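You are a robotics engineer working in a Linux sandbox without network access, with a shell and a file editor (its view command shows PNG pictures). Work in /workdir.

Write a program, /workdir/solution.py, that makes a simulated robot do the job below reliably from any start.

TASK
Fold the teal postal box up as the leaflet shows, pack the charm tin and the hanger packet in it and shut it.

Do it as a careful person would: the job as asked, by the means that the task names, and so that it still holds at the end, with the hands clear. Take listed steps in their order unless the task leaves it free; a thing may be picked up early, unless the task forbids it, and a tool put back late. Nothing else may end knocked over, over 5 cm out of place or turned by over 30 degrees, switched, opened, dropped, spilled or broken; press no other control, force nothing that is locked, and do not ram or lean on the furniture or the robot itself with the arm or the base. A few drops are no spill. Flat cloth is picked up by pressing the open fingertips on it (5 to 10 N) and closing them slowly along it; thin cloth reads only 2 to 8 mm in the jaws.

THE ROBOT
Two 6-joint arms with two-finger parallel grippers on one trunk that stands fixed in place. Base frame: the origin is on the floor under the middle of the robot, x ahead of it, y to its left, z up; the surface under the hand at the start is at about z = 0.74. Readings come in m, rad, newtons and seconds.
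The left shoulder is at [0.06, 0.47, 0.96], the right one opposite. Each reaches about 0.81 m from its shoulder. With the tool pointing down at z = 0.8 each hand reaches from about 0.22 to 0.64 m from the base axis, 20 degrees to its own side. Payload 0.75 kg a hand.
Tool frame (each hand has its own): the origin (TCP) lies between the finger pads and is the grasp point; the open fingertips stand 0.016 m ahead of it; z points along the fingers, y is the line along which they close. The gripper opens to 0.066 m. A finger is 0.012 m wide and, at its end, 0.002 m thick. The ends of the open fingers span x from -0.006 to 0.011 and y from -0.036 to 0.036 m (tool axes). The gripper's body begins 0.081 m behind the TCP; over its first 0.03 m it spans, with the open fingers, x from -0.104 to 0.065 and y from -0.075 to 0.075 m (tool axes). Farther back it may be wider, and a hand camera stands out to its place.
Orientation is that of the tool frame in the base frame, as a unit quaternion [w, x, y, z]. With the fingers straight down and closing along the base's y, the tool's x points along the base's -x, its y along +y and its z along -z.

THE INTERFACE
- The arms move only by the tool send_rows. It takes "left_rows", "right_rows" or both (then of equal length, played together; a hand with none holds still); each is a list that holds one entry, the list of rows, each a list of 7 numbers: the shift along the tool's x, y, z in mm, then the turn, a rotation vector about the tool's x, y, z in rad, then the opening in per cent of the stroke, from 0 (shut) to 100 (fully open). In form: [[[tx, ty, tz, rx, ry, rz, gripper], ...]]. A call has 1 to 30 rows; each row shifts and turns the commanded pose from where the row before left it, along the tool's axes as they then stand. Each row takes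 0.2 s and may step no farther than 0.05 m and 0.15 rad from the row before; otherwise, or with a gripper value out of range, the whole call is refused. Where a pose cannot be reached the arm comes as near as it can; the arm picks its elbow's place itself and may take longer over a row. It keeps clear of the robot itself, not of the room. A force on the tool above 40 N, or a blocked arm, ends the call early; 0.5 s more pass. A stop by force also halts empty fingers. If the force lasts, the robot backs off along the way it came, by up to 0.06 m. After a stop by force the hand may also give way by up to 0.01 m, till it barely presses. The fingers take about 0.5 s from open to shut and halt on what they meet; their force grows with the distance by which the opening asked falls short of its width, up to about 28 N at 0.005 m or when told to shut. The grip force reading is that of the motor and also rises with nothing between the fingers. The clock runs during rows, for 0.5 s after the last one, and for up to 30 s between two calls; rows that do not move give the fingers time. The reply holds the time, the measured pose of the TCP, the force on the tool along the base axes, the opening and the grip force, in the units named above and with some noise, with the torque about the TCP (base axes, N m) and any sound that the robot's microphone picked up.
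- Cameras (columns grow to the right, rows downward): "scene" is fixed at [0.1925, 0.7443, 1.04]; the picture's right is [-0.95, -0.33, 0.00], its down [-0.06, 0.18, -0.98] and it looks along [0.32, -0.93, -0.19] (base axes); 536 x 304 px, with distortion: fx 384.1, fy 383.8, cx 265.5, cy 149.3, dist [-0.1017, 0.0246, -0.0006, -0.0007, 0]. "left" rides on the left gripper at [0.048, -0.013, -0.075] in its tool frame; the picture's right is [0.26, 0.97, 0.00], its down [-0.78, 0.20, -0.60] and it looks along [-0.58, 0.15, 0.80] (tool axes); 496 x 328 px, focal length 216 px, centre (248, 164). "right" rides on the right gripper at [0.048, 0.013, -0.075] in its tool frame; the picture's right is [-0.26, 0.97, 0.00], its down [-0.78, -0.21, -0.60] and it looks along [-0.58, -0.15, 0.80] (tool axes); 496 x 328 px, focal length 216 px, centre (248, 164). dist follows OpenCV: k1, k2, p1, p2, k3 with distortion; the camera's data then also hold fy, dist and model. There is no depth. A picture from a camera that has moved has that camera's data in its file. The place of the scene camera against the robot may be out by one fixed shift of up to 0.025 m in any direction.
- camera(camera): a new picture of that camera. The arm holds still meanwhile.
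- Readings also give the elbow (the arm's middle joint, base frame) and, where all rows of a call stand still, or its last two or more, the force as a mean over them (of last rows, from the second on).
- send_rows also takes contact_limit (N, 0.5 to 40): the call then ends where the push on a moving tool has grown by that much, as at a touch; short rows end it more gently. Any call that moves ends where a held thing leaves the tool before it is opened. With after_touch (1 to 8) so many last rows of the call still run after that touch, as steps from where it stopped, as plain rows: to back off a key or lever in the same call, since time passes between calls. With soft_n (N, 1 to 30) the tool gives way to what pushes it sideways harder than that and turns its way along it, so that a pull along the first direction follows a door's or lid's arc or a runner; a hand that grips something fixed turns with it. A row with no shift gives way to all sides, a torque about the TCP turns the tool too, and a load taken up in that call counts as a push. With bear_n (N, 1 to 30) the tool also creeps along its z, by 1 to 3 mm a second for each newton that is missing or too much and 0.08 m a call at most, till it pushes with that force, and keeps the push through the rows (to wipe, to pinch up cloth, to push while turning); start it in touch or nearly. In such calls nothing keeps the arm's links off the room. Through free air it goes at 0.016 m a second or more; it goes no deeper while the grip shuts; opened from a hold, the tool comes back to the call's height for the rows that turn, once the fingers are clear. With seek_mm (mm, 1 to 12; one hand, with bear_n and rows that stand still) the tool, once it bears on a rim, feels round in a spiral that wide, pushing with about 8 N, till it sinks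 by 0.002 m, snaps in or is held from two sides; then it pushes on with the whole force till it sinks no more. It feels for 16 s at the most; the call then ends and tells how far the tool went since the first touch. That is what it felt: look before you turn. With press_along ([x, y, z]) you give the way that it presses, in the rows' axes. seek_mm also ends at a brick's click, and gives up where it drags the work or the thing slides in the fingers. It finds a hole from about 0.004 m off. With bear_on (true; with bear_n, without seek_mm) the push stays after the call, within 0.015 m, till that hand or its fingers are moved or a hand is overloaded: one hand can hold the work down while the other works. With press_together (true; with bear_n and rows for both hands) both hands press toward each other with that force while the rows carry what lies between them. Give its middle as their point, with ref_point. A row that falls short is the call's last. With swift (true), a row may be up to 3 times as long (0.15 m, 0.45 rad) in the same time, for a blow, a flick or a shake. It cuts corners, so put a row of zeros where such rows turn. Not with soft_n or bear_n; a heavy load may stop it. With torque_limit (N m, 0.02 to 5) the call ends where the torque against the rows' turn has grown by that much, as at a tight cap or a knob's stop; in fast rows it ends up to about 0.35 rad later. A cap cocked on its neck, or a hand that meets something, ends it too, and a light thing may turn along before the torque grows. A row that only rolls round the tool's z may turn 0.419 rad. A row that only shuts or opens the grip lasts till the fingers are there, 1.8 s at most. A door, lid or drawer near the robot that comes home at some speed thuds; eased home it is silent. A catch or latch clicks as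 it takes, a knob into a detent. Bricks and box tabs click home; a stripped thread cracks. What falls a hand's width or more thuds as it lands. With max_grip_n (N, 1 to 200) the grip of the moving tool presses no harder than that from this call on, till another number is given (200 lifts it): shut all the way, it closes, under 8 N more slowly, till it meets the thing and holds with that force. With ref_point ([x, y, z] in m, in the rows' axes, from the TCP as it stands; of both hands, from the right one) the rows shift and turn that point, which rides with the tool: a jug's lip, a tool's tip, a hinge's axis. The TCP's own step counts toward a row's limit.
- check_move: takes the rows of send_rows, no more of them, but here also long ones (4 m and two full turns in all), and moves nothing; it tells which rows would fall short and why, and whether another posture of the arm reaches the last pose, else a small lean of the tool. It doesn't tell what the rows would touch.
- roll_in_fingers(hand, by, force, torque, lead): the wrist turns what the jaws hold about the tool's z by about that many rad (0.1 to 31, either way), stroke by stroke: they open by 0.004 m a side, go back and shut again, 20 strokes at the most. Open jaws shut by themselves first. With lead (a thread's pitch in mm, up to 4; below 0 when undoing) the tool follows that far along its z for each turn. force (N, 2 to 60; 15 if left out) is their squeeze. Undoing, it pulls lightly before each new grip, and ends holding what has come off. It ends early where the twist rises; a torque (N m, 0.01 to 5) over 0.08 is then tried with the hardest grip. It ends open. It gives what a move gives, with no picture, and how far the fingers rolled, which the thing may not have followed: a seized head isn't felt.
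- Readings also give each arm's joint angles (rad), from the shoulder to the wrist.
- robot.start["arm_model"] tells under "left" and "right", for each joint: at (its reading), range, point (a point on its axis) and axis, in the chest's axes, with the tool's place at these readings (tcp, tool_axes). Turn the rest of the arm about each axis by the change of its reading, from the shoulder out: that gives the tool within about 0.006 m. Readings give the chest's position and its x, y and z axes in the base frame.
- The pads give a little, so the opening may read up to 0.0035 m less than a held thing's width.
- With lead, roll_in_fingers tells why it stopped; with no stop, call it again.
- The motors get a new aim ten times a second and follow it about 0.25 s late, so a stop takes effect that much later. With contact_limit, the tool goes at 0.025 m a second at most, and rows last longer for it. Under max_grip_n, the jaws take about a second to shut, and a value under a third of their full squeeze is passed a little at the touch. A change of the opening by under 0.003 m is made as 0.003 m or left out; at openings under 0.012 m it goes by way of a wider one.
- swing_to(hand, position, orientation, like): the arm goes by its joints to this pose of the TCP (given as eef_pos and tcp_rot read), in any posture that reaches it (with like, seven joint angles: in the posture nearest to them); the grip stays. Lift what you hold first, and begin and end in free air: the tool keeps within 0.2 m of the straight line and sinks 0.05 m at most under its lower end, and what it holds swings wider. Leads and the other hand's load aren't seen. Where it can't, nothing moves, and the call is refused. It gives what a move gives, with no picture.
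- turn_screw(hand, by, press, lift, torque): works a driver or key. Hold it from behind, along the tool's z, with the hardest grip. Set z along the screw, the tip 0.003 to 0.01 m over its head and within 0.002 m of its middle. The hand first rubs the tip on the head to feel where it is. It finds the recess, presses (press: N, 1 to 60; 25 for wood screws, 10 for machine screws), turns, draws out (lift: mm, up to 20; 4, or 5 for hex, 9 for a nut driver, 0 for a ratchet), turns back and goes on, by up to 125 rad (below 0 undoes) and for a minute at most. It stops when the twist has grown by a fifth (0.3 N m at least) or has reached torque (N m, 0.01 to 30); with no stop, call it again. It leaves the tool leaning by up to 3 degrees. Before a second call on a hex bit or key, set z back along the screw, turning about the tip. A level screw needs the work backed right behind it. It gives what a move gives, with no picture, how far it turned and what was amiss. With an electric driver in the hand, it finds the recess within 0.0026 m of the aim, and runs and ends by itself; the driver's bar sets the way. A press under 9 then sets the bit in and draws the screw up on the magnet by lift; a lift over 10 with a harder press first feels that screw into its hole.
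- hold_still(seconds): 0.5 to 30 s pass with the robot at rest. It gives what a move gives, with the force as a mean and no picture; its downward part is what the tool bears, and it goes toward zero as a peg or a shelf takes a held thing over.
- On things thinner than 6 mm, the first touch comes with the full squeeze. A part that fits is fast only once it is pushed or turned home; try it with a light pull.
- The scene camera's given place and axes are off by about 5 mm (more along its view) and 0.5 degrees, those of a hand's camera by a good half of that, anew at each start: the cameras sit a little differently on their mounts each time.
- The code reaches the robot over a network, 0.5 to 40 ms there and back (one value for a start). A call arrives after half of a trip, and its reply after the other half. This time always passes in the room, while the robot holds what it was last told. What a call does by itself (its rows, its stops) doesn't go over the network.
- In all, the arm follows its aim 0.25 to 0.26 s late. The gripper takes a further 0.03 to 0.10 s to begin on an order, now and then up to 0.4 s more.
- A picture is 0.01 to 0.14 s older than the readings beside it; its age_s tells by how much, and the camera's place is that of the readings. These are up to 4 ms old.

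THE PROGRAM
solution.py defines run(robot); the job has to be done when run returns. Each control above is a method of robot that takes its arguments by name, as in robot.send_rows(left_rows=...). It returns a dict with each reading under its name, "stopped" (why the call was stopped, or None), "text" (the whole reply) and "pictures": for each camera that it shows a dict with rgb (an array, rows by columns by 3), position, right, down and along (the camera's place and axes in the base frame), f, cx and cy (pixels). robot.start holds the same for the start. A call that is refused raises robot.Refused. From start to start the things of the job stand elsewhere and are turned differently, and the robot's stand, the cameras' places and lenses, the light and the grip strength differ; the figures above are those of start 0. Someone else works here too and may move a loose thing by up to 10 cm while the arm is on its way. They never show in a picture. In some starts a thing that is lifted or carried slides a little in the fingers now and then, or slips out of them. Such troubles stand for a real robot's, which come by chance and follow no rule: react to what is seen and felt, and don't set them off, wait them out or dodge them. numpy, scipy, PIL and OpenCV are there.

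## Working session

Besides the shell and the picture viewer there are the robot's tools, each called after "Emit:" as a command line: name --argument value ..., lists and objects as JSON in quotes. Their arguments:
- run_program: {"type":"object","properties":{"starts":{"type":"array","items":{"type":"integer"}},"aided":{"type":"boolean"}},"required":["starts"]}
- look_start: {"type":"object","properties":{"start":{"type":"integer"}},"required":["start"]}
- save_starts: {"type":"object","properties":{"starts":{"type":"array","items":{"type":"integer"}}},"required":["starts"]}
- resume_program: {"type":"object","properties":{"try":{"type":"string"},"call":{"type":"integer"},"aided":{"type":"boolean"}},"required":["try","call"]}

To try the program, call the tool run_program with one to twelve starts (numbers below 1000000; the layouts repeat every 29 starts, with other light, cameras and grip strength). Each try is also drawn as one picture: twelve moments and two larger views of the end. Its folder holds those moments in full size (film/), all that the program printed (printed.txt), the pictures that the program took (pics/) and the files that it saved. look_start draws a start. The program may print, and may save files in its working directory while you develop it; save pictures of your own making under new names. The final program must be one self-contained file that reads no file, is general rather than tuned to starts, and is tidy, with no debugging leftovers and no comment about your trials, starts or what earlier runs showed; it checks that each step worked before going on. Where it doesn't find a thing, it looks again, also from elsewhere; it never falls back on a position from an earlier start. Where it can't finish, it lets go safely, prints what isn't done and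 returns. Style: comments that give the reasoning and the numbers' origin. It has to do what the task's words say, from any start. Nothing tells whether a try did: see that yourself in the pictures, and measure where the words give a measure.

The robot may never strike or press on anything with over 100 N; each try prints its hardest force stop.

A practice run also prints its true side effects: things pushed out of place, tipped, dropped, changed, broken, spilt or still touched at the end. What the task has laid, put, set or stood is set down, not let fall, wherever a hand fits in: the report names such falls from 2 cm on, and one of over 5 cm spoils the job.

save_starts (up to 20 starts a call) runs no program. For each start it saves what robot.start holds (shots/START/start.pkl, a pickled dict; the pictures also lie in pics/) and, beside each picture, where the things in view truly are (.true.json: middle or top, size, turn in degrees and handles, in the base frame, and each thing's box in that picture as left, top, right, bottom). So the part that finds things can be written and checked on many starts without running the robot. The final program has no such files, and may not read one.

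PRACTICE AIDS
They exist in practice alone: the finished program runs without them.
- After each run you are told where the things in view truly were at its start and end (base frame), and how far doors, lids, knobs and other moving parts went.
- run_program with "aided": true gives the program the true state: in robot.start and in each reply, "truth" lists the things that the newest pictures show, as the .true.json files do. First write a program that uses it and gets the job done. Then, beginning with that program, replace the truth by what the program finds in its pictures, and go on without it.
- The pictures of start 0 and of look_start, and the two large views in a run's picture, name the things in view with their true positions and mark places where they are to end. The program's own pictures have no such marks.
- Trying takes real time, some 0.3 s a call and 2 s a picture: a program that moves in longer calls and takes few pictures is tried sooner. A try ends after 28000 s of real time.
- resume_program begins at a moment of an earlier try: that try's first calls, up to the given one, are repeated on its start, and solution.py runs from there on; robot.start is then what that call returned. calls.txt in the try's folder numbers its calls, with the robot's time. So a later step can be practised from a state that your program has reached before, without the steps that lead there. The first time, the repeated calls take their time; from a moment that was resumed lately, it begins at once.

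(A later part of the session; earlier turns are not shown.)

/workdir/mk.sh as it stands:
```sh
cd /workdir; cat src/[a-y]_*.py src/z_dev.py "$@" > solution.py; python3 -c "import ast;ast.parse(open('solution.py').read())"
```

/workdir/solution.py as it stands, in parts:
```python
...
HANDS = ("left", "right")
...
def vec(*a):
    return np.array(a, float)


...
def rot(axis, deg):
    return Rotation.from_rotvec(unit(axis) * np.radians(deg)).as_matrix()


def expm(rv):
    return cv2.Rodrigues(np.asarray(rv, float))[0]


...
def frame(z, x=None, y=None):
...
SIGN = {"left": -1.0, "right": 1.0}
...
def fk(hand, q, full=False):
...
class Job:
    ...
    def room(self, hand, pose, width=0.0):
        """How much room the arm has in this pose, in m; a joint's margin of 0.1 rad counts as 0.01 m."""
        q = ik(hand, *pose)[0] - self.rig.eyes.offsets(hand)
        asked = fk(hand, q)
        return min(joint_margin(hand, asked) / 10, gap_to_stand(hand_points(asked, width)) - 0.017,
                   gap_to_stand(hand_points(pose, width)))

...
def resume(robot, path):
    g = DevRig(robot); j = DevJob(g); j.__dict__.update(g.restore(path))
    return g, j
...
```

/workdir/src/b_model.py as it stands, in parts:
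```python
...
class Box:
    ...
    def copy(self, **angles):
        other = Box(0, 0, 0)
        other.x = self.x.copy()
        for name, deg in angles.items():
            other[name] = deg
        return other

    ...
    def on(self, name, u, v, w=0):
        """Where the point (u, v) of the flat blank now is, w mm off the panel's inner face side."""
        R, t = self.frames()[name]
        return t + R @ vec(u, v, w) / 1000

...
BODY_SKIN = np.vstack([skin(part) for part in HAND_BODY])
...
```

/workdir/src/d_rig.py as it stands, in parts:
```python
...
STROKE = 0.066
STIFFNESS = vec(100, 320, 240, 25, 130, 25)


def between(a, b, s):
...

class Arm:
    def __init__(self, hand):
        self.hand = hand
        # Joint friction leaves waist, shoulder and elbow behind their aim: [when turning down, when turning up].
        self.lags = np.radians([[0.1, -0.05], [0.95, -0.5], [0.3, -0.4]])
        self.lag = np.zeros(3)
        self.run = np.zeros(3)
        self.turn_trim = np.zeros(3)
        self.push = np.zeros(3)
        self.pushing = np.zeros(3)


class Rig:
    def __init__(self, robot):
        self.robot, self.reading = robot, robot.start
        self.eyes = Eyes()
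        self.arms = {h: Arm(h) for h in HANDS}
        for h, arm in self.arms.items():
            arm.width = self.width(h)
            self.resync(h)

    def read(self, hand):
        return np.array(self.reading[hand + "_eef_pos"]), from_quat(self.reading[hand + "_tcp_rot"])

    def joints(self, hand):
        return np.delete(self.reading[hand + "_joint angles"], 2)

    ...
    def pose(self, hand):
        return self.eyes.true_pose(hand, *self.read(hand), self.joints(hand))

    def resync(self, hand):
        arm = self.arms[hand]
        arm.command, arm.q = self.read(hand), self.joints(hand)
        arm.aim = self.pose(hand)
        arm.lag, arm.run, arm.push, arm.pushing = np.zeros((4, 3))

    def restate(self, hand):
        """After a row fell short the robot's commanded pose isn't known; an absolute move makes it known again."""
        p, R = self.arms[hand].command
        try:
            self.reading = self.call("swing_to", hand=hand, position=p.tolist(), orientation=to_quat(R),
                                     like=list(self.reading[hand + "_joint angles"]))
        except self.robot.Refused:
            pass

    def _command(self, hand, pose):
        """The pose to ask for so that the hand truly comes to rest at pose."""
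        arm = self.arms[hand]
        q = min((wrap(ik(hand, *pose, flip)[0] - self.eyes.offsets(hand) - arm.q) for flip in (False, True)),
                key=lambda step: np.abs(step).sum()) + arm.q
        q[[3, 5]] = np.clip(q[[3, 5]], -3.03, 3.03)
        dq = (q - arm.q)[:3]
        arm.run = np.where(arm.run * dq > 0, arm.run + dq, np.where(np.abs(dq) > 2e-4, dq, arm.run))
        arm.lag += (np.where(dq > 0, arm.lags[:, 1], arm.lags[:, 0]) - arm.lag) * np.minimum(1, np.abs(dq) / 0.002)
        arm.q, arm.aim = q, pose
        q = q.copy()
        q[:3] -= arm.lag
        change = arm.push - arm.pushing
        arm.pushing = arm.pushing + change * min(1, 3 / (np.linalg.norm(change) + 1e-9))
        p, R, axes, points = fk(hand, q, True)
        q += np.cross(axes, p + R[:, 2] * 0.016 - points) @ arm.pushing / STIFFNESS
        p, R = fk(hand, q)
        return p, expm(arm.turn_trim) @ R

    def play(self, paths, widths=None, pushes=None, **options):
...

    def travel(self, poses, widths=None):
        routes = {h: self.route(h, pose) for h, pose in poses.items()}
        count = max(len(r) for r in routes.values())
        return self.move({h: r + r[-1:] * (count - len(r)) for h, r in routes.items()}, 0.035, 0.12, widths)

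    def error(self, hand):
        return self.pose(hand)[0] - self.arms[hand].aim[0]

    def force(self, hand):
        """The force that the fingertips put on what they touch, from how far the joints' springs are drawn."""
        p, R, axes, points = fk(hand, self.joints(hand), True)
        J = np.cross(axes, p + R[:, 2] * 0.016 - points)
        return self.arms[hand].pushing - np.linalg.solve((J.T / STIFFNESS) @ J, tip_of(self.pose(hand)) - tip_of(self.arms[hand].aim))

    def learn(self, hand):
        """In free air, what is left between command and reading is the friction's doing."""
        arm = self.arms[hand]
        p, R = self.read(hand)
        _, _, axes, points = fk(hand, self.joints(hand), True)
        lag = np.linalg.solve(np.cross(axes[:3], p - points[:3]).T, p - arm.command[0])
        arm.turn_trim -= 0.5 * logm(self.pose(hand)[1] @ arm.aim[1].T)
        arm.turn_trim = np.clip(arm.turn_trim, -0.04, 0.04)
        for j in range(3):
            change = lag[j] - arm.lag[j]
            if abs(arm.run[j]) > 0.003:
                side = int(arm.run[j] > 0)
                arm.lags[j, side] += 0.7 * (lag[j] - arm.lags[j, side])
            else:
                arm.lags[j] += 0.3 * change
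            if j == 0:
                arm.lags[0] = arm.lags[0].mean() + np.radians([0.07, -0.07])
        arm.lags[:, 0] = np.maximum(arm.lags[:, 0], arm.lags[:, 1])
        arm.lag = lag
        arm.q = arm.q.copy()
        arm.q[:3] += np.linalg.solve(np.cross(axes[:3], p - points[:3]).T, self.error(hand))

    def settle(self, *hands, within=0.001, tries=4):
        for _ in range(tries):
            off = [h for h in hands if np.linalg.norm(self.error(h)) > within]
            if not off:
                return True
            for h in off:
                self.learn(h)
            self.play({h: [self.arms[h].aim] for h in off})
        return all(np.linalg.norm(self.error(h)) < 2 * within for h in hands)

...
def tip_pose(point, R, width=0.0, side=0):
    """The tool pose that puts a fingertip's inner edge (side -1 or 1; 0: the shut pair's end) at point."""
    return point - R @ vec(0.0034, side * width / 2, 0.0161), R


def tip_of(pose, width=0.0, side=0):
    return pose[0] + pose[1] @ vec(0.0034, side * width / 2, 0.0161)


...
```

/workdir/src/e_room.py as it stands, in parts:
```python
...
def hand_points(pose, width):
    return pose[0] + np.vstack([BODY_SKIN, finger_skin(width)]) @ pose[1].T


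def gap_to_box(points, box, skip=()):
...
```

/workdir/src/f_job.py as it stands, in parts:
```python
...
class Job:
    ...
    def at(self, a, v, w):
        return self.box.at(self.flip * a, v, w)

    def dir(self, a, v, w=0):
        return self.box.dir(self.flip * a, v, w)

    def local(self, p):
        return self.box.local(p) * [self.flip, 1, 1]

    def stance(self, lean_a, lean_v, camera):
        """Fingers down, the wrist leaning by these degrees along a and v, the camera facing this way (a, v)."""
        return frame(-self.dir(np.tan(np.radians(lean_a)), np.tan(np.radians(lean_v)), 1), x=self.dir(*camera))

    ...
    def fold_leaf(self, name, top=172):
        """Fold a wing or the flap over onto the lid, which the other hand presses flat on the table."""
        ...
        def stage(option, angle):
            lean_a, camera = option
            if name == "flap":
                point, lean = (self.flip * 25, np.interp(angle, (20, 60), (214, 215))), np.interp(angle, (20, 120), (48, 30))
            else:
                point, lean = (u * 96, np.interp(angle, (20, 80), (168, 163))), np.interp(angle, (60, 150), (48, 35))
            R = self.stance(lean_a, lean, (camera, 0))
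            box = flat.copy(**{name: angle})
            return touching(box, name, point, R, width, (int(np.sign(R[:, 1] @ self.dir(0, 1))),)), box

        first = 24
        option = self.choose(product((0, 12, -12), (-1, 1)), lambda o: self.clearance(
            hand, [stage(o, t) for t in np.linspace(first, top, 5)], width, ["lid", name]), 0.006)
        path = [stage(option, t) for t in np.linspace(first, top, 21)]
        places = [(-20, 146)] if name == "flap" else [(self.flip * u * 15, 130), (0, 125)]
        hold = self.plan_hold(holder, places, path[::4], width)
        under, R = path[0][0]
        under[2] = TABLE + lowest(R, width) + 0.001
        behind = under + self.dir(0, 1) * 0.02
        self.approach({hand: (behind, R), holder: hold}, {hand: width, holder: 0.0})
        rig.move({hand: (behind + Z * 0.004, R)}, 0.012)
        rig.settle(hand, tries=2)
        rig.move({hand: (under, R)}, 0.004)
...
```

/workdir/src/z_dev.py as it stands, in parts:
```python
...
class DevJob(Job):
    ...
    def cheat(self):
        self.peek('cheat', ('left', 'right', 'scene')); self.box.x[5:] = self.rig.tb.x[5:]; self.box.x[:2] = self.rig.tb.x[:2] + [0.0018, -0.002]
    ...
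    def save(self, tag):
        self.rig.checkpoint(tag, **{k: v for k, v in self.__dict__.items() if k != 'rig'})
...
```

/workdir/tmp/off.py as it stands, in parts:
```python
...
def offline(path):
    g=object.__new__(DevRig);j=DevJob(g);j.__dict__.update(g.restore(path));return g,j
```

```bash
cd /workdir; python3 - <<'E'
import re
s=open('src/d_rig.py').read()
a=s.index('class Arm:');b=s.index('class Rig:')
s=s[:a]+'''def weight(hand, q):
    """The moment of the upper arm, the forearm and the hand about each joint, in m times their share of mass."""
    _, R, axes, points = fk(hand, q, True)
    links = (1, 0.5, points[1:3].mean(0)), (2, 1.0, points[2:4].mean(0)), (5, 1.3, points[3] + R[:, 2] * 0.08)
    return sum(mass * (np.cross(Z, middle - points) * axes).sum(1) * (np.arange(6) <= last) for last, mass, middle in links)


class Arm:
    def __init__(self, hand):
        self.hand = hand
        self.drag = np.zeros(3)
        self.bias = np.zeros(3)
        self.push = np.zeros(3)
        self.pushing = np.zeros(3)
        self.unsure = True

    def lag(self):
        """How far each joint comes to rest from its command."""
        load = weight(self.hand, self.q)
        lag = SAG * load
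        lag[:3] += self.bias + self.drag * np.radians([0.12, 0.33 + 0.4 * abs(load[1]), 0.38])
        return lag


'''+s[b:]
s=s.replace('STIFFNESS = vec(100, 320, 240, 25, 130, 25)\n','STIFFNESS = vec(100, 320, 240, 25, 130, 25)\nSAG = np.radians([0, 1.05, 0.8, 4, 3, 0])\n')
a=s.index('    def resync(self');b=s.index('    def restate(self')
s=s[:a]+'''    def resync(self, hand):
        arm = self.arms[hand]
        arm.q, arm.aim, arm.unsure = self.joints(hand), self.pose(hand), True
        arm.drag, arm.bias, arm.push, arm.pushing = np.zeros((4, 3))
        arm.command = self.read(hand)

'''+s[b:]
s=s.replace('''                                     like=list(self.reading[hand + "_joint angles"]))
''','''                                     like=list(self.reading[hand + "_joint angles"]))
            self.arms[hand].unsure = False
''')
a=s.index('        dq = (q - arm.q)[:3]');b=s.index('        change = arm.push - arm.pushing')
s=s[:a]+'''        dq = q - arm.q
        arm.drag = np.clip(arm.drag - dq[:3] / 0.001, -1, 1)
        arm.bias = arm.bias * np.exp(-np.abs(dq[:5]).max() / 0.3)
        arm.q, arm.aim = q, pose
        q = q - arm.lag()
'''+s[b:]
s=s.replace('''        p, R = fk(hand, q)
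        return p, expm(arm.turn_trim) @ R
''','''        return fk(hand, q)
''')
a=s.index('    def learn(self');b=s.index('    def settle(self')
s=s[:a]+'''    def trim(self, hand):
        """In free air, what is left of the fingertips' error is made up by waist, shoulder and elbow."""
        arm = self.arms[hand]
        p, R, axes, points = fk(hand, self.joints(hand), True)
        off = np.linalg.solve(np.cross(axes[:3], tip_of((p, R)) - points[:3]).T, tip_of(self.pose(hand)) - tip_of(arm.aim))
        arm.bias = np.clip(arm.bias + off, -0.012, 0.012)
        arm.drag = np.where(np.abs(off) > 0.001, np.sign(off), arm.drag)

'''+s[b:]
s=s.replace('self.learn(h)','self.trim(h)')
s=s.replace('''        return self.pose(hand)[0] - self.arms[hand].aim[0]
''','''        return tip_of(self.pose(hand)) - tip_of(self.arms[hand].aim)
''')
s=s.replace('np.linalg.solve((J.T / STIFFNESS) @ J, tip_of(self.pose(hand)) - tip_of(self.arms[hand].aim))','np.linalg.solve((J.T / STIFFNESS) @ J, self.error(hand))')
s=s.replace(', tip_of(self.pose(hand)) - tip_of(arm.aim))',', self.error(hand))')
s=s.replace('''    def travel(self, poses, widths=None):
''','''    def travel(self, poses, widths=None):
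        for h in poses:
            if self.arms[h].unsure:
                self.restate(h)
''')
open('src/d_rig.py','w').write(s)
E
cat runs/041_start10/solution.py | sed -n '/^def run/,$p'; tail -30 runs/041_start10/printed.txt
cat > tmp/e.py <<'E'
def run(robot):
    g,j=resume(robot,'041_start10/ck_shifted.pkl')
    for h in HANDS: g.resync(h); g.restate(h)
    rng=np.random.default_rng(0)
    for k in range(8):
        ps={}
        for h in HANDS:
            s=-SIGN[h]
            while True:
                R=frame(vec(rng.uniform(-0.3,0.5),-s*rng.uniform(0.1,1.0),-1),x=rot(Z,rng.uniform(90,270))@X)
                p=vec(rng.uniform(0.3,0.42),s*rng.uniform(0.14,0.2),rng.uniform(0.86,0.9))
                if j.room(h,(p,R))>0.01:break
            ps[h]=p,R
        g.travel(ps);o=''
        for i in range(3):
            o+=' | '+' '.join(str(g.error(h)*1e3) for h in HANDS)
            g.settle(*HANDS,within=0.0006,tries=1)
        print(o)
E
sh mk.sh tmp/cal.py tmp/e.py
```

```text
def run(robot):
    g,j=resume(robot,'040_start10/ck_rolled.pkl')
    h=j.front_hand
    R=j.stance(0,0,(-1,0));p=tip_pose(j.at(0,-51,22),R)
    j.approach({h:p},{h:0.03});g.move({h:p},0.012);g.grip(h,0.0,max_grip_n=15)
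    g.move({h:(p[0]+j.dir(0,-1)*0.06,R)},0.01);g.grip(h,0.03);j.withdraw(h);j.cheat();j.save('shifted')
    for n in ('wingL','wingR','flap'):
        j.fold_leaf(n);j.cheat();j.save(n)
        assert j.box[n]>60
  cheat #491 (0.368 0.062 180) 
CHECKPOINT shifted call 491
  chose (0, -1) 0.015
  chose ((np.float64(15.0), 130), 35, 0, 180) 0.001
under  #498 L [104.8 162.7  15.7] e[ 6.6  6.8 -0.4] F[-2 -2  1] 
held   #504 F [ 13.3 128.4   7.9] e[-1.7 -1.5  0.2] F[  4   6 -27] L [105.2 161.2  15.5] e[ 6.9  5.3 -0.6] F[-4  1  3] back=-2 lid=8 wingL=4 tilt6
leaf   #506 L [ 94.1 163.4  18. ] e[  3.7  11.3 -14.6] F[-16   5  20] (0.367 0.064 180) wingL=13 tilt6
leaf   #508 L [ 47.4 146.3  19.6] e[-17.4  -3.6 -16.7] F[-7 10 15] wingL=0 tilt6
leaf   #510 L [ 43.6 149.1  14. ] e[-5.   0.3 -4.4] F[ 0  0 -4] tilt6
over   #512 L [ 43.6 149.1  14. ] e[-5.   0.3 -4.4] F[ 0  0 -4] tilt6
  cheat #519 lid=9 
CHECKPOINT wingL call 519
Traceback (most recent call last):
  File "solution.py", line 1425, in run
    assert j.box[n]>60
           ^^^^^^^^^^^
AssertionError
```

Emit:
resume_program --try "041_start10" --call 491 --aided true

```text
start 10: the program crashed; ended at 623 s after 2 calls; force stops 0; side effects: none; picture: runs/043_start10/film.png
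truly, at the start (base frame, m): teal postal box middle [0.332, -0.012, 0.741], turned -106.0 degrees; charm tin middle [0.35, 0.272, 0.748], turned -37.0 degrees; teal postal box inside top [0.333, -0.012, 0.743], turned -106.0 degrees; hanger packet middle [0.331, -0.245, 0.748], turned -1.0 degrees; teal postal box left side middle [0.358, 0.081, 0.741], turned to 0.0 degrees (shut 90.0, open 0.0); teal postal box left front ear middle [0.285, 0.101, 0.741], turned to -0.0 degrees (shut 90.0, open 0.0); teal postal box right back ear middle [0.376, -0.124, 0.741], turned to 0.0 degrees (shut 90.0, open 0.0); teal postal box left back ear middle [0.428, 0.061, 0.741], turned to 0.0 degrees (shut 90.0, open 0.0); teal postal box right lid wing middle [0.448, -0.133, 0.741], turned to 0.0 degrees (shut 90.0, open 0.0); teal postal box front wall middle [0.261, 0.008, 0.741], turned to -0.0 degrees (shut 90.0, open 0.0); teal postal box right side middle [0.306, -0.104, 0.741], turned to 0.0 degrees (shut 90.0, open 0.0); teal postal box wall top middle [0.239, 0.014, 0.741], turned to -0.0 degrees (shut 90.0, open 0.0); teal postal box inner wall middle [0.217, 0.02, 0.741], turned to 0.0 degrees (shut 90.0, open 0.0); teal postal box back wall middle [0.403, -0.032, 0.741], turned to -0.0 degrees (shut 90.0, open 0.0); teal postal box lid middle [0.469, -0.05, 0.741], turned to -0.0 degrees (shut 90.0, open 0.0); teal postal box left lid wing middle [0.494, 0.032, 0.741], turned to 0.0 degrees (shut 90.0, open 0.0)
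truly, at the end (base frame, m): teal postal box middle [0.368, 0.062, 0.742], turned 180.0 degrees; charm tin middle [0.35, 0.272, 0.748], turned -37.0 degrees; teal postal box inside top [0.368, 0.061, 0.743], turned 180.0 degrees; hanger packet middle [0.331, -0.245, 0.748], turned -1.0 degrees; teal postal box wall top middle [0.369, 0.114, 0.781], turned to 81.1 degrees (shut 90.0, open 0.0); teal postal box lid flap middle [0.368, -0.142, 0.764], turned to 0.9 degrees (shut 90.0, open 0.0); teal postal box front wall middle [0.369, 0.117, 0.761], turned to 89.3 degrees (shut 90.0, open 0.0); teal postal box inner wall middle [0.369, 0.11, 0.762], turned to 97.7 degrees (shut 90.0, open 0.0); teal postal box left front ear middle [0.421, 0.113, 0.761], turned to 89.5 degrees (shut 90.0, open 0.0); teal postal box lid middle [0.368, -0.079, 0.751], turned to 11.2 degrees (shut 90.0, open 0.0); teal postal box left lid wing middle [0.454, -0.081, 0.751], turned to 0.0 degrees (shut 90.0, open 0.0); teal postal box left side middle [0.445, 0.062, 0.761], turned to 90.3 degrees (shut 90.0, open 0.0); teal postal box right lid wing middle [0.282, -0.081, 0.751], turned to 0.0 degrees (shut 90.0, open 0.0); teal postal box right side middle [0.293, 0.063, 0.761], turned to 92.0 degrees (shut 90.0, open 0.0); teal postal box back wall middle [0.368, -0.011, 0.742], turned to -0.1 degrees (shut 90.0, open 0.0); teal postal box left back ear middle [0.422, 0.011, 0.761], turned to 88.2 degrees (shut 90.0, open 0.0)
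truly, parts that move: teal postal box left side turns from 90 (shut) to 0 (open) degrees: 0 at the start, 0 to 158.1 on the way, 90.3 at the end; teal postal box left front ear turns from 90 (shut) to 0 (open) degrees: -0 at the start, -71 to 151.2 on the way, 89.5 at the end; teal postal box right back ear turns from 90 (shut) to 0 (open) degrees: 0 at the start, -78.3 to 153.1 on the way, 87.5 at the end; teal postal box left back ear turns from 90 (shut) to 0 (open) degrees: 0 at the start, -67.7 to 150.5 on the way, 88.2 at the end; teal postal box right lid wing turns from 90 (shut) to 0 (open) degrees: 0 at the start, 0 to 0 on the way, 0 at the end; teal postal box front wall turns from 90 (shut) to 0 (open) degrees: -0 at the start, -0 to 91.1 on the way, 89.3 at the end; teal postal box right side turns from 90 (shut) to 0 (open) degrees: 0 at the start, 0 to 160.4 on the way, 92 at the end; teal postal box wall top turns from 90 (shut) to 0 (open) degrees: -0 at the start, -0 to 99 on the way, 81.1 at the end
Traceback (most recent call last):
  File "solution.py", line 1431, in run
    g.travel(ps);o=''
    ~~~~~~~~^^^^
  File "solution.py", line 750, in travel
    return self.move({h: r + r[-1:] * (count - len(r)) for h, r in routes.items()}, 0.035, 0.12, widths)
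           ~~~~~~~~~^^^^^^^^^^^^^^^^^^^^^^^^^^^^^^^^^^^^^^^^^^^^^^^^^^^^^^^^^^^^^^^^^^^^^^^^^^^^^^^^^^^^
  File "solution.py", line 736, in move
    return self.play(paths, widths, **options)
           ~~~~~~~~~^^^^^^^^^^^^^^^^^^^^^^^^^^
  File "solution.py", line 699, in play
    (p0, R0), (p1, R1) = arm.command, self._command(h, pose)
                                      ~~~~~~~~~~~~~^^^^^^^^^
  File "solution.py", line 677, in _command
    q = q - arm.lag()
            ~~~~~~~^^
TypeError: 'numpy.ndarray' object is not callable
```

```bash
cd /workdir; python3 - <<'E'
s=open('src/d_rig.py').read()
s=s.replace('def lag(self)','def trail(self)').replace('arm.lag()','arm.trail()')
s=s.replace("        arm.command = self.read(hand)\n","        arm.command = fk(hand, arm.q - arm.trail())\n")
open('src/d_rig.py','w').write(s)
E
sh mk.sh tmp/cal.py tmp/e.py
```

```text
(no output)
```

Emit:
resume_program --try "041_start10" --call 491 --aided true

```text
start 10: the program ran to its end; ended at 666 s after 30 calls; force stops 0; side effects: none; picture: runs/044_start10/film.png
truly, at the start (base frame, m): teal postal box middle [0.332, -0.012, 0.741], turned -106.0 degrees; charm tin middle [0.35, 0.272, 0.748], turned -37.0 degrees; teal postal box inside top [0.333, -0.012, 0.743], turned -106.0 degrees; hanger packet middle [0.331, -0.245, 0.748], turned -1.0 degrees; teal postal box left side middle [0.358, 0.081, 0.741], turned to 0.0 degrees (shut 90.0, open 0.0); teal postal box left front ear middle [0.285, 0.101, 0.741], turned to -0.0 degrees (shut 90.0, open 0.0); teal postal box right back ear middle [0.376, -0.124, 0.741], turned to 0.0 degrees (shut 90.0, open 0.0); teal postal box left back ear middle [0.428, 0.061, 0.741], turned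 to 0.0 degrees (shut 90.0, open 0.0); teal postal box right lid wing middle [0.448, -0.133, 0.741], turned to 0.0 degrees (shut 90.0, open 0.0); teal postal box front wall middle [0.261, 0.008, 0.741], turned to -0.0 degrees (shut 90.0, open 0.0); teal postal box right side middle [0.306, -0.104, 0.741], turned to 0.0 degrees (shut 90.0, open 0.0); teal postal box wall top middle [0.239, 0.014, 0.741], turned to -0.0 degrees (shut 90.0, open 0.0); teal postal box inner wall middle [0.217, 0.02, 0.741], turned to 0.0 degrees (shut 90.0, open 0.0); teal postal box back wall middle [0.403, -0.032, 0.741], turned to -0.0 degrees (shut 90.0, open 0.0); teal postal box lid middle [0.469, -0.05, 0.741], turned to -0.0 degrees (shut 90.0, open 0.0); teal postal box left lid wing middle [0.494, 0.032, 0.741], turned to 0.0 degrees (shut 90.0, open 0.0)
truly, at the end (base frame, m): teal postal box middle [0.368, 0.062, 0.742], turned 180.0 degrees; charm tin middle [0.35, 0.272, 0.748], turned -37.0 degrees; teal postal box inside top [0.368, 0.061, 0.743], turned 180.0 degrees; hanger packet middle [0.331, -0.245, 0.748], turned -1.0 degrees; teal postal box lid flap middle [0.368, -0.142, 0.764], turned to 0.9 degrees (shut 90.0, open 0.0); teal postal box wall top middle [0.369, 0.114, 0.781], turned to 81.1 degrees (shut 90.0, open 0.0); teal postal box lid middle [0.368, -0.079, 0.751], turned to 11.2 degrees (shut 90.0, open 0.0); teal postal box left lid wing middle [0.454, -0.081, 0.751], turned to 0.0 degrees (shut 90.0, open 0.0); teal postal box front wall middle [0.369, 0.117, 0.761], turned to 89.3 degrees (shut 90.0, open 0.0); teal postal box inner wall middle [0.369, 0.11, 0.762], turned to 97.7 degrees (shut 90.0, open 0.0); teal postal box right lid wing middle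 [0.282, -0.081, 0.751], turned to 0.0 degrees (shut 90.0, open 0.0); teal postal box left side middle [0.445, 0.062, 0.761], turned to 90.3 degrees (shut 90.0, open 0.0); teal postal box back wall middle [0.368, -0.011, 0.742], turned to -0.1 degrees (shut 90.0, open 0.0); teal postal box left back ear middle [0.422, 0.011, 0.761], turned to 88.2 degrees (shut 90.0, open 0.0); teal postal box right side middle [0.293, 0.063, 0.761], turned to 92.0 degrees (shut 90.0, open 0.0); teal postal box right back ear middle [0.315, 0.011, 0.76], turned to 87.5 degrees (shut 90.0, open 0.0)
truly, parts that move: teal postal box left side turns from 90 (shut) to 0 (open) degrees: 0 at the start, 0 to 90.3 on the way, 90.3 at the end; teal postal box left front ear turns from 90 (shut) to 0 (open) degrees: -0 at the start, -0 to -0 on the way, -0 at the end; teal postal box right back ear turns from 90 (shut) to 0 (open) degrees: 0 at the start, 0 to 87.5 on the way, 87.5 at the end; teal postal box left back ear turns from 90 (shut) to 0 (open) degrees: 0 at the start, 0 to 88.2 on the way, 88.2 at the end; teal postal box right lid wing turns from 90 (shut) to 0 (open) degrees: 0 at the start, 0 to 0 on the way, 0 at the end; teal postal box front wall turns from 90 (shut) to 0 (open) degrees: -0 at the start, -0 to 89.3 on the way, 89.3 at the end; teal postal box right side turns from 90 (shut) to 0 (open) degrees: 0 at the start, 0 to 92 on the way, 92 at the end; teal postal box wall top turns from 90 (shut) to 0 (open) degrees: -0 at the start, -0 to 81.1 on the way, 81.1 at the end
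 | [ 0.1  0.6 -0.4] [-0.7 -0.1 -1.2] | [-0.4  0.3 -0.5] [-0.2 -0.3 -0.4] | [ 0.4 -0.9  1.7] [-0.3 -0.4 -0.4]
 | [-0.1 -0.3 -0.4] [1.5 0.2 0.1] | [ 0.1 -0.3 -0.2] [ 0.2 -0.2  0.4] | [ 0.1 -0.3 -0.2] [ 0.2 -0.2  0.4]
 | [ 0.2  1.3 -0.6] [-1.2 -0.4 -1. ] | [ 0.2 -1.1 -0.1] [-0.2  0.4  0. ] | [-0.7  0.2 -0.5] [-0.1  0.5  0.2]
 | [ 0.5  0.4 -1.3] [ 1.1 -0.7  0.2] | [-1.3 -0.7  0.5] [0.1 0.8 0.6] | [0.1 0.3 0.7] [-0.2  0.3  0.3]
 | [ 0.9  0.8 -0.8] [-0.8  0.2  0.2] | [ 0.2 -0.6 -0.4] [-0.1 -0.5 -0.2] | [-0.9 -0.1  1.3] [ 0.  -0.4 -0.2]
 | [-2.   0.5 -1.4] [-0.8 -0.5 -0.6] | [ 0.5  0.3 -0.5] [0.5 0.3 0.6] | [ 2.1 -0.1  1.3] [-0.2 -0.3  0.2]
 | [-0.2  0.3 -0.3] [-0.5  0.1 -0.5] | [-0.3  0.2 -0.2] [-0.4  0.2 -0.4] | [-0.3  0.2 -0.2] [-0.4  0.2 -0.4]
 | [-1.2 -0.4 -1.1] [ 0.9 -1.5 -0.7] | [0.7 0.8 0.7] [-2.2  0.1 -1.6] | [ 1.6 -1.3  1.4] [1.  0.  1.5]
```

```bash
cd /workdir; sed -i 's/arm.bias = np.clip(arm.bias + off, -0.012, 0.012)/arm.bias = np.clip(arm.bias + 0.7 * off, -0.012, 0.012)/; s/def settle(self, \*hands, within=0.001, tries=4)/def settle(self, *hands, within=0.0013, tries=4)/' src/d_rig.py; cat tmp/vv.py; ls runs/041_start10 runs/041_start10/film; cd tmp; python3 vv.py 041 498 504 506 508
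```

```text
"""vv.py run n1 n2 ... [-c cols] [-s scale] [-crop x0 y0 x1 y1] [-m] [-g gamma]: montage of saved views (with -m the model drawn)"""
import sys,pickle; sys.path.insert(0,'/workdir')
from solution import *
import glob
a=sys.argv[1:]
def opt(k,n,d):
    if k in a:
        i=a.index(k);v=[float(x) for x in a[i+1:i+1+n]];del a[i:i+1+n];return v if n!=1 else v[0]
    return d
cols=int(opt('-c',1,2));sc=opt('-s',1,1.3);crop=opt('-crop',4,None);m=opt('-m',0,None) is not None;gm=opt('-g',1,0.7)
d=glob.glob('/workdir/runs/%03d_*'%int(a[0]))[0] if a[0].isdigit() else '/workdir/runs/'+a[0]
ims=[]
for n in a[1:]:
    cam,pic,rd,ex,tb=pickle.load(open(d+'/v%04d.pkl'%int(n),'rb'))[:5]
    v=View(cam,pic,rd);E=Eyes();E.x=ex;E.place(v);b=None
    if m and tb is not None: b=Box(0,0,0);b.x=tb
    im=draw(v,b,sc,gamma=gm)
    if crop: im=im[int(crop[1]*sc):int(crop[3]*sc),int(crop[0]*sc):int(crop[2]*sc)].copy()
    cv2.putText(im,n+cam[0],(3,14),0,0.5,(0,255,255),1);ims.append(im)
H=max(i.shape[0] for i in ims);W=max(i.shape[1] for i in ims)
out=np.zeros((H*((len(ims)+cols-1)//cols),W*min(cols,len(ims)),3),'u1')
for k,i in enumerate(ims): out[k//cols*H:,k%cols*W:][:i.shape[0],:i.shape[1]]=i
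cv2.imwrite('/workdir/tmp/m.png',out)
runs/041_start10:
calls.txt
ck_shifted.pkl
ck_wingL.pkl
film
film.png
log.pkl
pics
printed.txt
solution.py
v0489.pkl
v0490.pkl
v0491.pkl
v0498.pkl
v0504.pkl
v0506.pkl
v0508.pkl
v0510.pkl
v0512.pkl
v0517.pkl
v0518.pkl
v0519.pkl

runs/041_start10/film:
00_593s.png
01_593s.png
02_611s.png
03_611s.png
04_622s.png
05_622s.png
06_656s.png
07_656s.png
08_664s.png
09_664s.png
10_664s.png
11_664s.png
```

View /workdir/runs/041_start10/film.png

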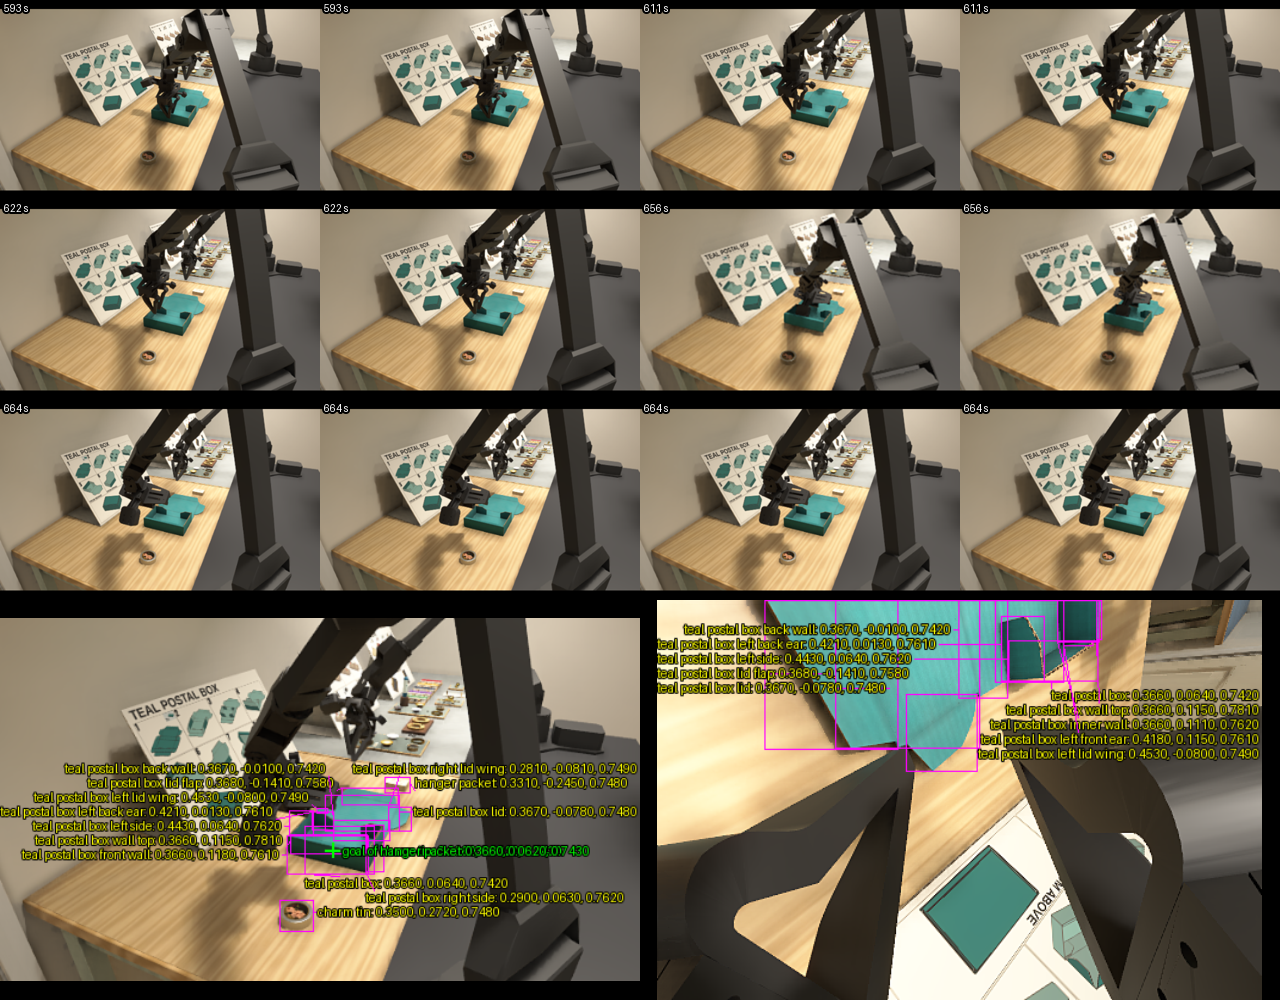

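View /workdir/tmp/m.png

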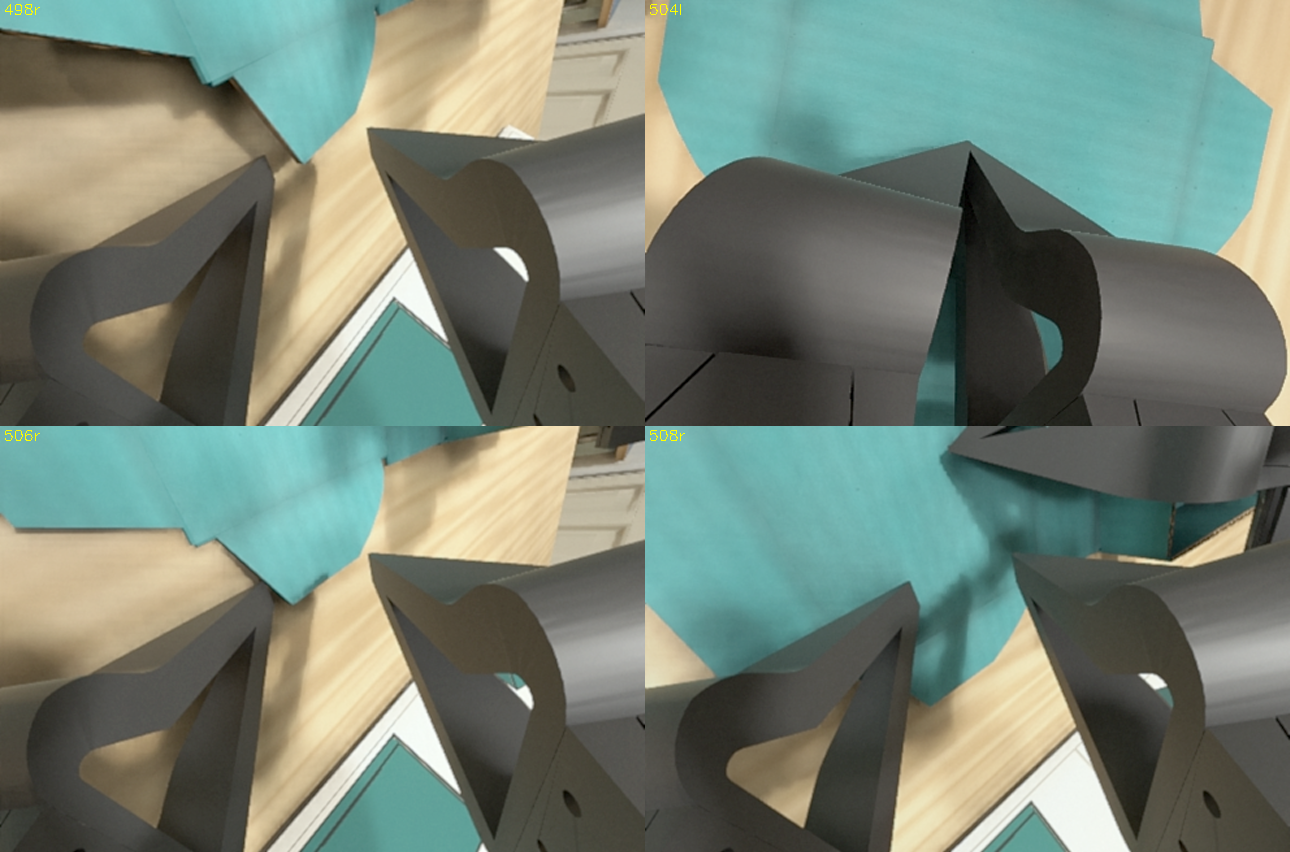

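```bash
cd /workdir; python3 - <<'E'
s=open('src/f_job.py').read()
s=s.replace("np.interp(angle, (20, 80), (168, 163))","np.interp(angle, (20, 80), (164, 162))")
s=s.replace("[(self.flip * u * 15, 130), (0, 125)]","[(self.flip * u * 15, 120), (0, 115)]")
open('src/f_job.py','w').write(s)
E
cat > tmp/e.py <<'E'
def run(robot):
    g,j=resume(robot,'041_start10/ck_shifted.pkl')
    for h in HANDS: g.resync(h); g.restate(h)
    for n in ('wingL','wingR','flap'):
        j.fold_leaf(n);j.cheat();j.save(n)
        assert j.box[n]>60
E
sh mk.sh tmp/cal.py tmp/e.py
```

```text
(no output)
```

Emit:
resume_program --try "041_start10" --call 491 --aided true

```text
start 10: the program crashed; ended at 703 s after 55 calls; force stops 1, the hardest at 40 N; side effects: none; picture: runs/045_start10/film.png
truly, at the start (base frame, m): teal postal box middle [0.332, -0.012, 0.741], turned -106.0 degrees; charm tin middle [0.35, 0.272, 0.748], turned -37.0 degrees; teal postal box inside top [0.333, -0.012, 0.743], turned -106.0 degrees; hanger packet middle [0.331, -0.245, 0.748], turned -1.0 degrees; teal postal box left side middle [0.358, 0.081, 0.741], turned to 0.0 degrees (shut 90.0, open 0.0); teal postal box left front ear middle [0.285, 0.101, 0.741], turned to -0.0 degrees (shut 90.0, open 0.0); teal postal box right back ear middle [0.376, -0.124, 0.741], turned to 0.0 degrees (shut 90.0, open 0.0); teal postal box left back ear middle [0.428, 0.061, 0.741], turned to 0.0 degrees (shut 90.0, open 0.0); teal postal box right lid wing middle [0.448, -0.133, 0.741], turned to 0.0 degrees (shut 90.0, open 0.0); teal postal box front wall middle [0.261, 0.008, 0.741], turned to -0.0 degrees (shut 90.0, open 0.0); teal postal box right side middle [0.306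, -0.104, 0.741], turned to 0.0 degrees (shut 90.0, open 0.0); teal postal box wall top middle [0.239, 0.014, 0.741], turned to -0.0 degrees (shut 90.0, open 0.0); teal postal box inner wall middle [0.217, 0.02, 0.741], turned to 0.0 degrees (shut 90.0, open 0.0); teal postal box back wall middle [0.403, -0.032, 0.741], turned to -0.0 degrees (shut 90.0, open 0.0); teal postal box lid middle [0.469, -0.05, 0.741], turned to -0.0 degrees (shut 90.0, open 0.0); teal postal box left lid wing middle [0.494, 0.032, 0.741], turned to 0.0 degrees (shut 90.0, open 0.0)
truly, at the end (base frame, m): teal postal box middle [0.365, 0.08, 0.742], turned -174.0 degrees; charm tin middle [0.35, 0.272, 0.748], turned -37.0 degrees; teal postal box inside top [0.366, 0.078, 0.743], turned -174.0 degrees; hanger packet middle [0.331, -0.245, 0.748], turned -1.0 degrees; teal postal box wall top middle [0.36, 0.131, 0.781], turned to 81.1 degrees (shut 90.0, open 0.0); teal postal box lid flap middle [0.386, -0.124, 0.757], turned to 0.9 degrees (shut 90.0, open 0.0); teal postal box front wall middle [0.36, 0.134, 0.761], turned to 89.3 degrees (shut 90.0, open 0.0); teal postal box inner wall middle [0.361, 0.127, 0.762], turned to 97.7 degrees (shut 90.0, open 0.0); teal postal box right lid wing middle [0.294, -0.072, 0.749], turned to 1.0 degrees (shut 90.0, open 0.0); teal postal box lid middle [0.379, -0.061, 0.748], turned to 9.2 degrees (shut 90.0, open 0.0); teal postal box left side middle [0.441, 0.088, 0.762], turned to 90.3 degrees (shut 90.0, open 0.0); teal postal box right side middle [0.29, 0.073, 0.762], turned to 92.0 degrees (shut 90.0, open 0.0); teal postal box left lid wing middle [0.448, -0.054, 0.762], turned to 102.7 degrees (shut 90.0, open 0.0); teal postal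 box left back ear middle [0.424, 0.034, 0.761], turned to 88.1 degrees (shut 90.0, open 0.0); teal postal box right back ear middle [0.317, 0.024, 0.761], turned to 87.5 degrees (shut 90.0, open 0.0); teal postal box back wall middle [0.373, 0.007, 0.742], turned to -1.6 degrees (shut 90.0, open 0.0)
truly, parts that move: teal postal box left side turns from 90 (shut) to 0 (open) degrees: 0 at the start, 0 to 90.3 on the way, 90.3 at the end; teal postal box left front ear turns from 90 (shut) to 0 (open) degrees: -0 at the start, -0 to 89.5 on the way, 89.5 at the end; teal postal box right back ear turns from 90 (shut) to 0 (open) degrees: 0 at the start, 0 to 87.5 on the way, 87.5 at the end; teal postal box left back ear turns from 90 (shut) to 0 (open) degrees: 0 at the start, 0 to 88.2 on the way, 88.1 at the end; teal postal box right lid wing turns from 90 (shut) to 0 (open) degrees: 0 at the start, 0 to 11.6 on the way, 1 at the end; teal postal box front wall turns from 90 (shut) to 0 (open) degrees: -0 at the start, -0 to 89.3 on the way, 89.3 at the end; teal postal box right side turns from 90 (shut) to 0 (open) degrees: 0 at the start, 0 to 92 on the way, 92 at the end; teal postal box wall top turns from 90 (shut) to 0 (open) degrees: -0 at the start, -0 to 81.1 on the way, 81.1 at the end
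  chose (0, -1) 0.012
  chose ((np.float64(15.0), 120), 35, 0, 180) 0.001
under  #499 L [ 98.5 152.9  16.2] e[-0.4  0.7  0.1] F[ 1 -2 -2] 
held   #504 F [ 12.5 117.    9.5] e[-2.5 -3.  -0.8] F[  5   9 -28] L [ 99.4 152.5  15.8] e[ 0.4  0.4 -0.3] F[0 0 0] (0.365 0.066 -179) back=-2 lid=7 wingL=8 tilt2
leaf   #506 L [ 90.9 155.3  26.1] e[ 0.   4.9 -6.5] F[-9  1  8] (0.365 0.066 179) wingL=31 tilt1
leaf   #508 L [ 62.9 154.5  30.2] e[-2.6  6.  -6.3] F[-4 -3 -2] lid=4 wingL=114 tilt2
leaf   #510 L [ 48.6 151.6  17.2] e[-0.2  3.9 -1.3] F[  2  -4 -10] wingL=172 tilt2
over   #512 L [ 48.6 151.6  17.2] e[-0.2  3.9 -1.3] F[  2  -4 -10] tilt2
  cheat #519 lid=9 wingL=103 
CHECKPOINT wingL call 519
  chose (12, -1) 0.005
  chose ((np.float64(-15.0), 120), 35, 0, 180) 0.001
under  #525 L [-101.4  152.9   17.1] e[-0.6  0.7  0.5] F[ 1 -3 -3] 
held   #531 F [-15.5 117.6   9.1] e[-0.5 -2.4 -0.7] F[  2   5 -25] L [-100.9  152.3   16.5] e[-0.1  0.2 -0. ] F[0 0 0] (0.370 0.067 177) lid=8 wingR=5 tilt2
leaf   #533 L [-95.2 151.6  26.8] e[-0.1  1.2 -4.1] F[ 5  5 11] (0.372 0.070 178) lid=10 wingR=12 
leaf   #535 L [-72.9 155.9  28.7] e[-5.6  7.5 -9. ] F[ 7 -2  4] (0.370 0.076 -177) back=-0 lid=12 wingR=8 
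leaf   #537 L [-57.8 158.3  12.7] e[-9.  10.7 -6.5] F[  8 -12 -12] (0.365 0.080 -173) lid=7 wingR=2 tilt2
over   #539 L [-57.8 158.3  12.7] e[-9.  10.7 -6.5] F[  8 -12 -12] tilt2
  #540 ['stopped in row 8 (left hand): the force on the tool passed its limit at 40 N (the readings are from after the stop); the commanded pose is now the mea']
  cheat #546 back=-2 lid=9 
CHECKPOINT wingR call 546
Traceback (most recent call last):
  File "solution.py", line 1423, in run
    assert j.box[n]>60
           ^^^^^^^^^^^
AssertionError
```

```bash
cd /workdir; cat tmp/off.py; cat > tmp/t.py <<'E'
import sys;sys.path.insert(0,'/workdir/tmp')
from off import *
g,j=offline('041_start10/ck_shifted.pkl')
print(j.box)
def rocked(box,deg):
    b=box.copy(lid=deg,back=0);p=box.copy(lid=0,back=0).on('lid',0,93.1)
    rv=-b.dir(1,0,0)*np.radians(deg);b.x[3:5]=rv[:2];b.x[:3]+=p-b.on('lid',0,93.1);return b
b=rocked(j.box,11);print(b.local(b.on('lid',0,190)),b.local(b.on('front',0,-93)))
h=j.front_hand
for lean_v in (15,25,35):
  for lean_a in (-15,0,15):
    o=[]
    for cam in (-90,-45,0,45,90,180):
        R=j.stance(lean_a,-lean_v,(np.sin(np.radians(cam)),-np.cos(np.radians(cam))));P=tip_pose(j.at(0,120,2.8),R)
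        pts=hand_points(P,0)
        o.append('%5.0f/%3.0f/%3.0f'%(j.room(h,P)*1e3,gap_to_box(P[0]+BODY_SKIN@R.T,b)*1e3,j.local(pts)[:,1].max()))
    print(lean_v,lean_a,*o)
E
python3 tmp/t.py
```

```text
import sys;sys.path.insert(0,'/workdir')
from solution import *
class Fake: pass
def offline(path):
    g=object.__new__(DevRig);j=DevJob(g);j.__dict__.update(g.restore(path));return g,j
(0.3698 0.0600 180.0) front=89 top=81 inner=98 lid=11 sideR=92 fearR=90 bearR=88 sideL=90 fearL=90 bearL=88
[ -0.  188.3   1.4] [  0.  -46.3  67.7]
15 -15    26/ 14/171    26/ 12/183    26/ 18/195    26/  9/187    27/ 23/172    28/ 18/159
15 0    17/ 32/169    16/ 27/183    16/ 32/194    17/ 27/183    18/ 32/169    19/ 29/158
15 15    -8/ 22/172    -9/ 10/187    -8/ 17/195    -5/ 13/183    -2/ 14/171    -2/ 18/159
25 -15    28/  7/153    28/  3/156    28/ 10/170    27/ -1/162    27/ 16/154    26/  5/142
25 0    26/ 20/150    26/ 18/156    26/ 25/168    27/ 17/156    27/ 20/150    27/  7/140
25 15    11/ 15/154    11/  0/162    11/ 10/170    13/  4/156    14/  6/153    13/  5/142
35 -15     6/  1/133     7/  0/133     6/  1/144     6/ -1/136     5/  8/134     5/ -1/124
35 0    30/ 13/130    30/  6/130    31/ 14/141    31/  5/130    26/ 13/130    31/ -1/124
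35 15    19/  8/134    19/ -1/136    20/ -0/144    21/  0/133    21/  0/133    21/ -1/124
```

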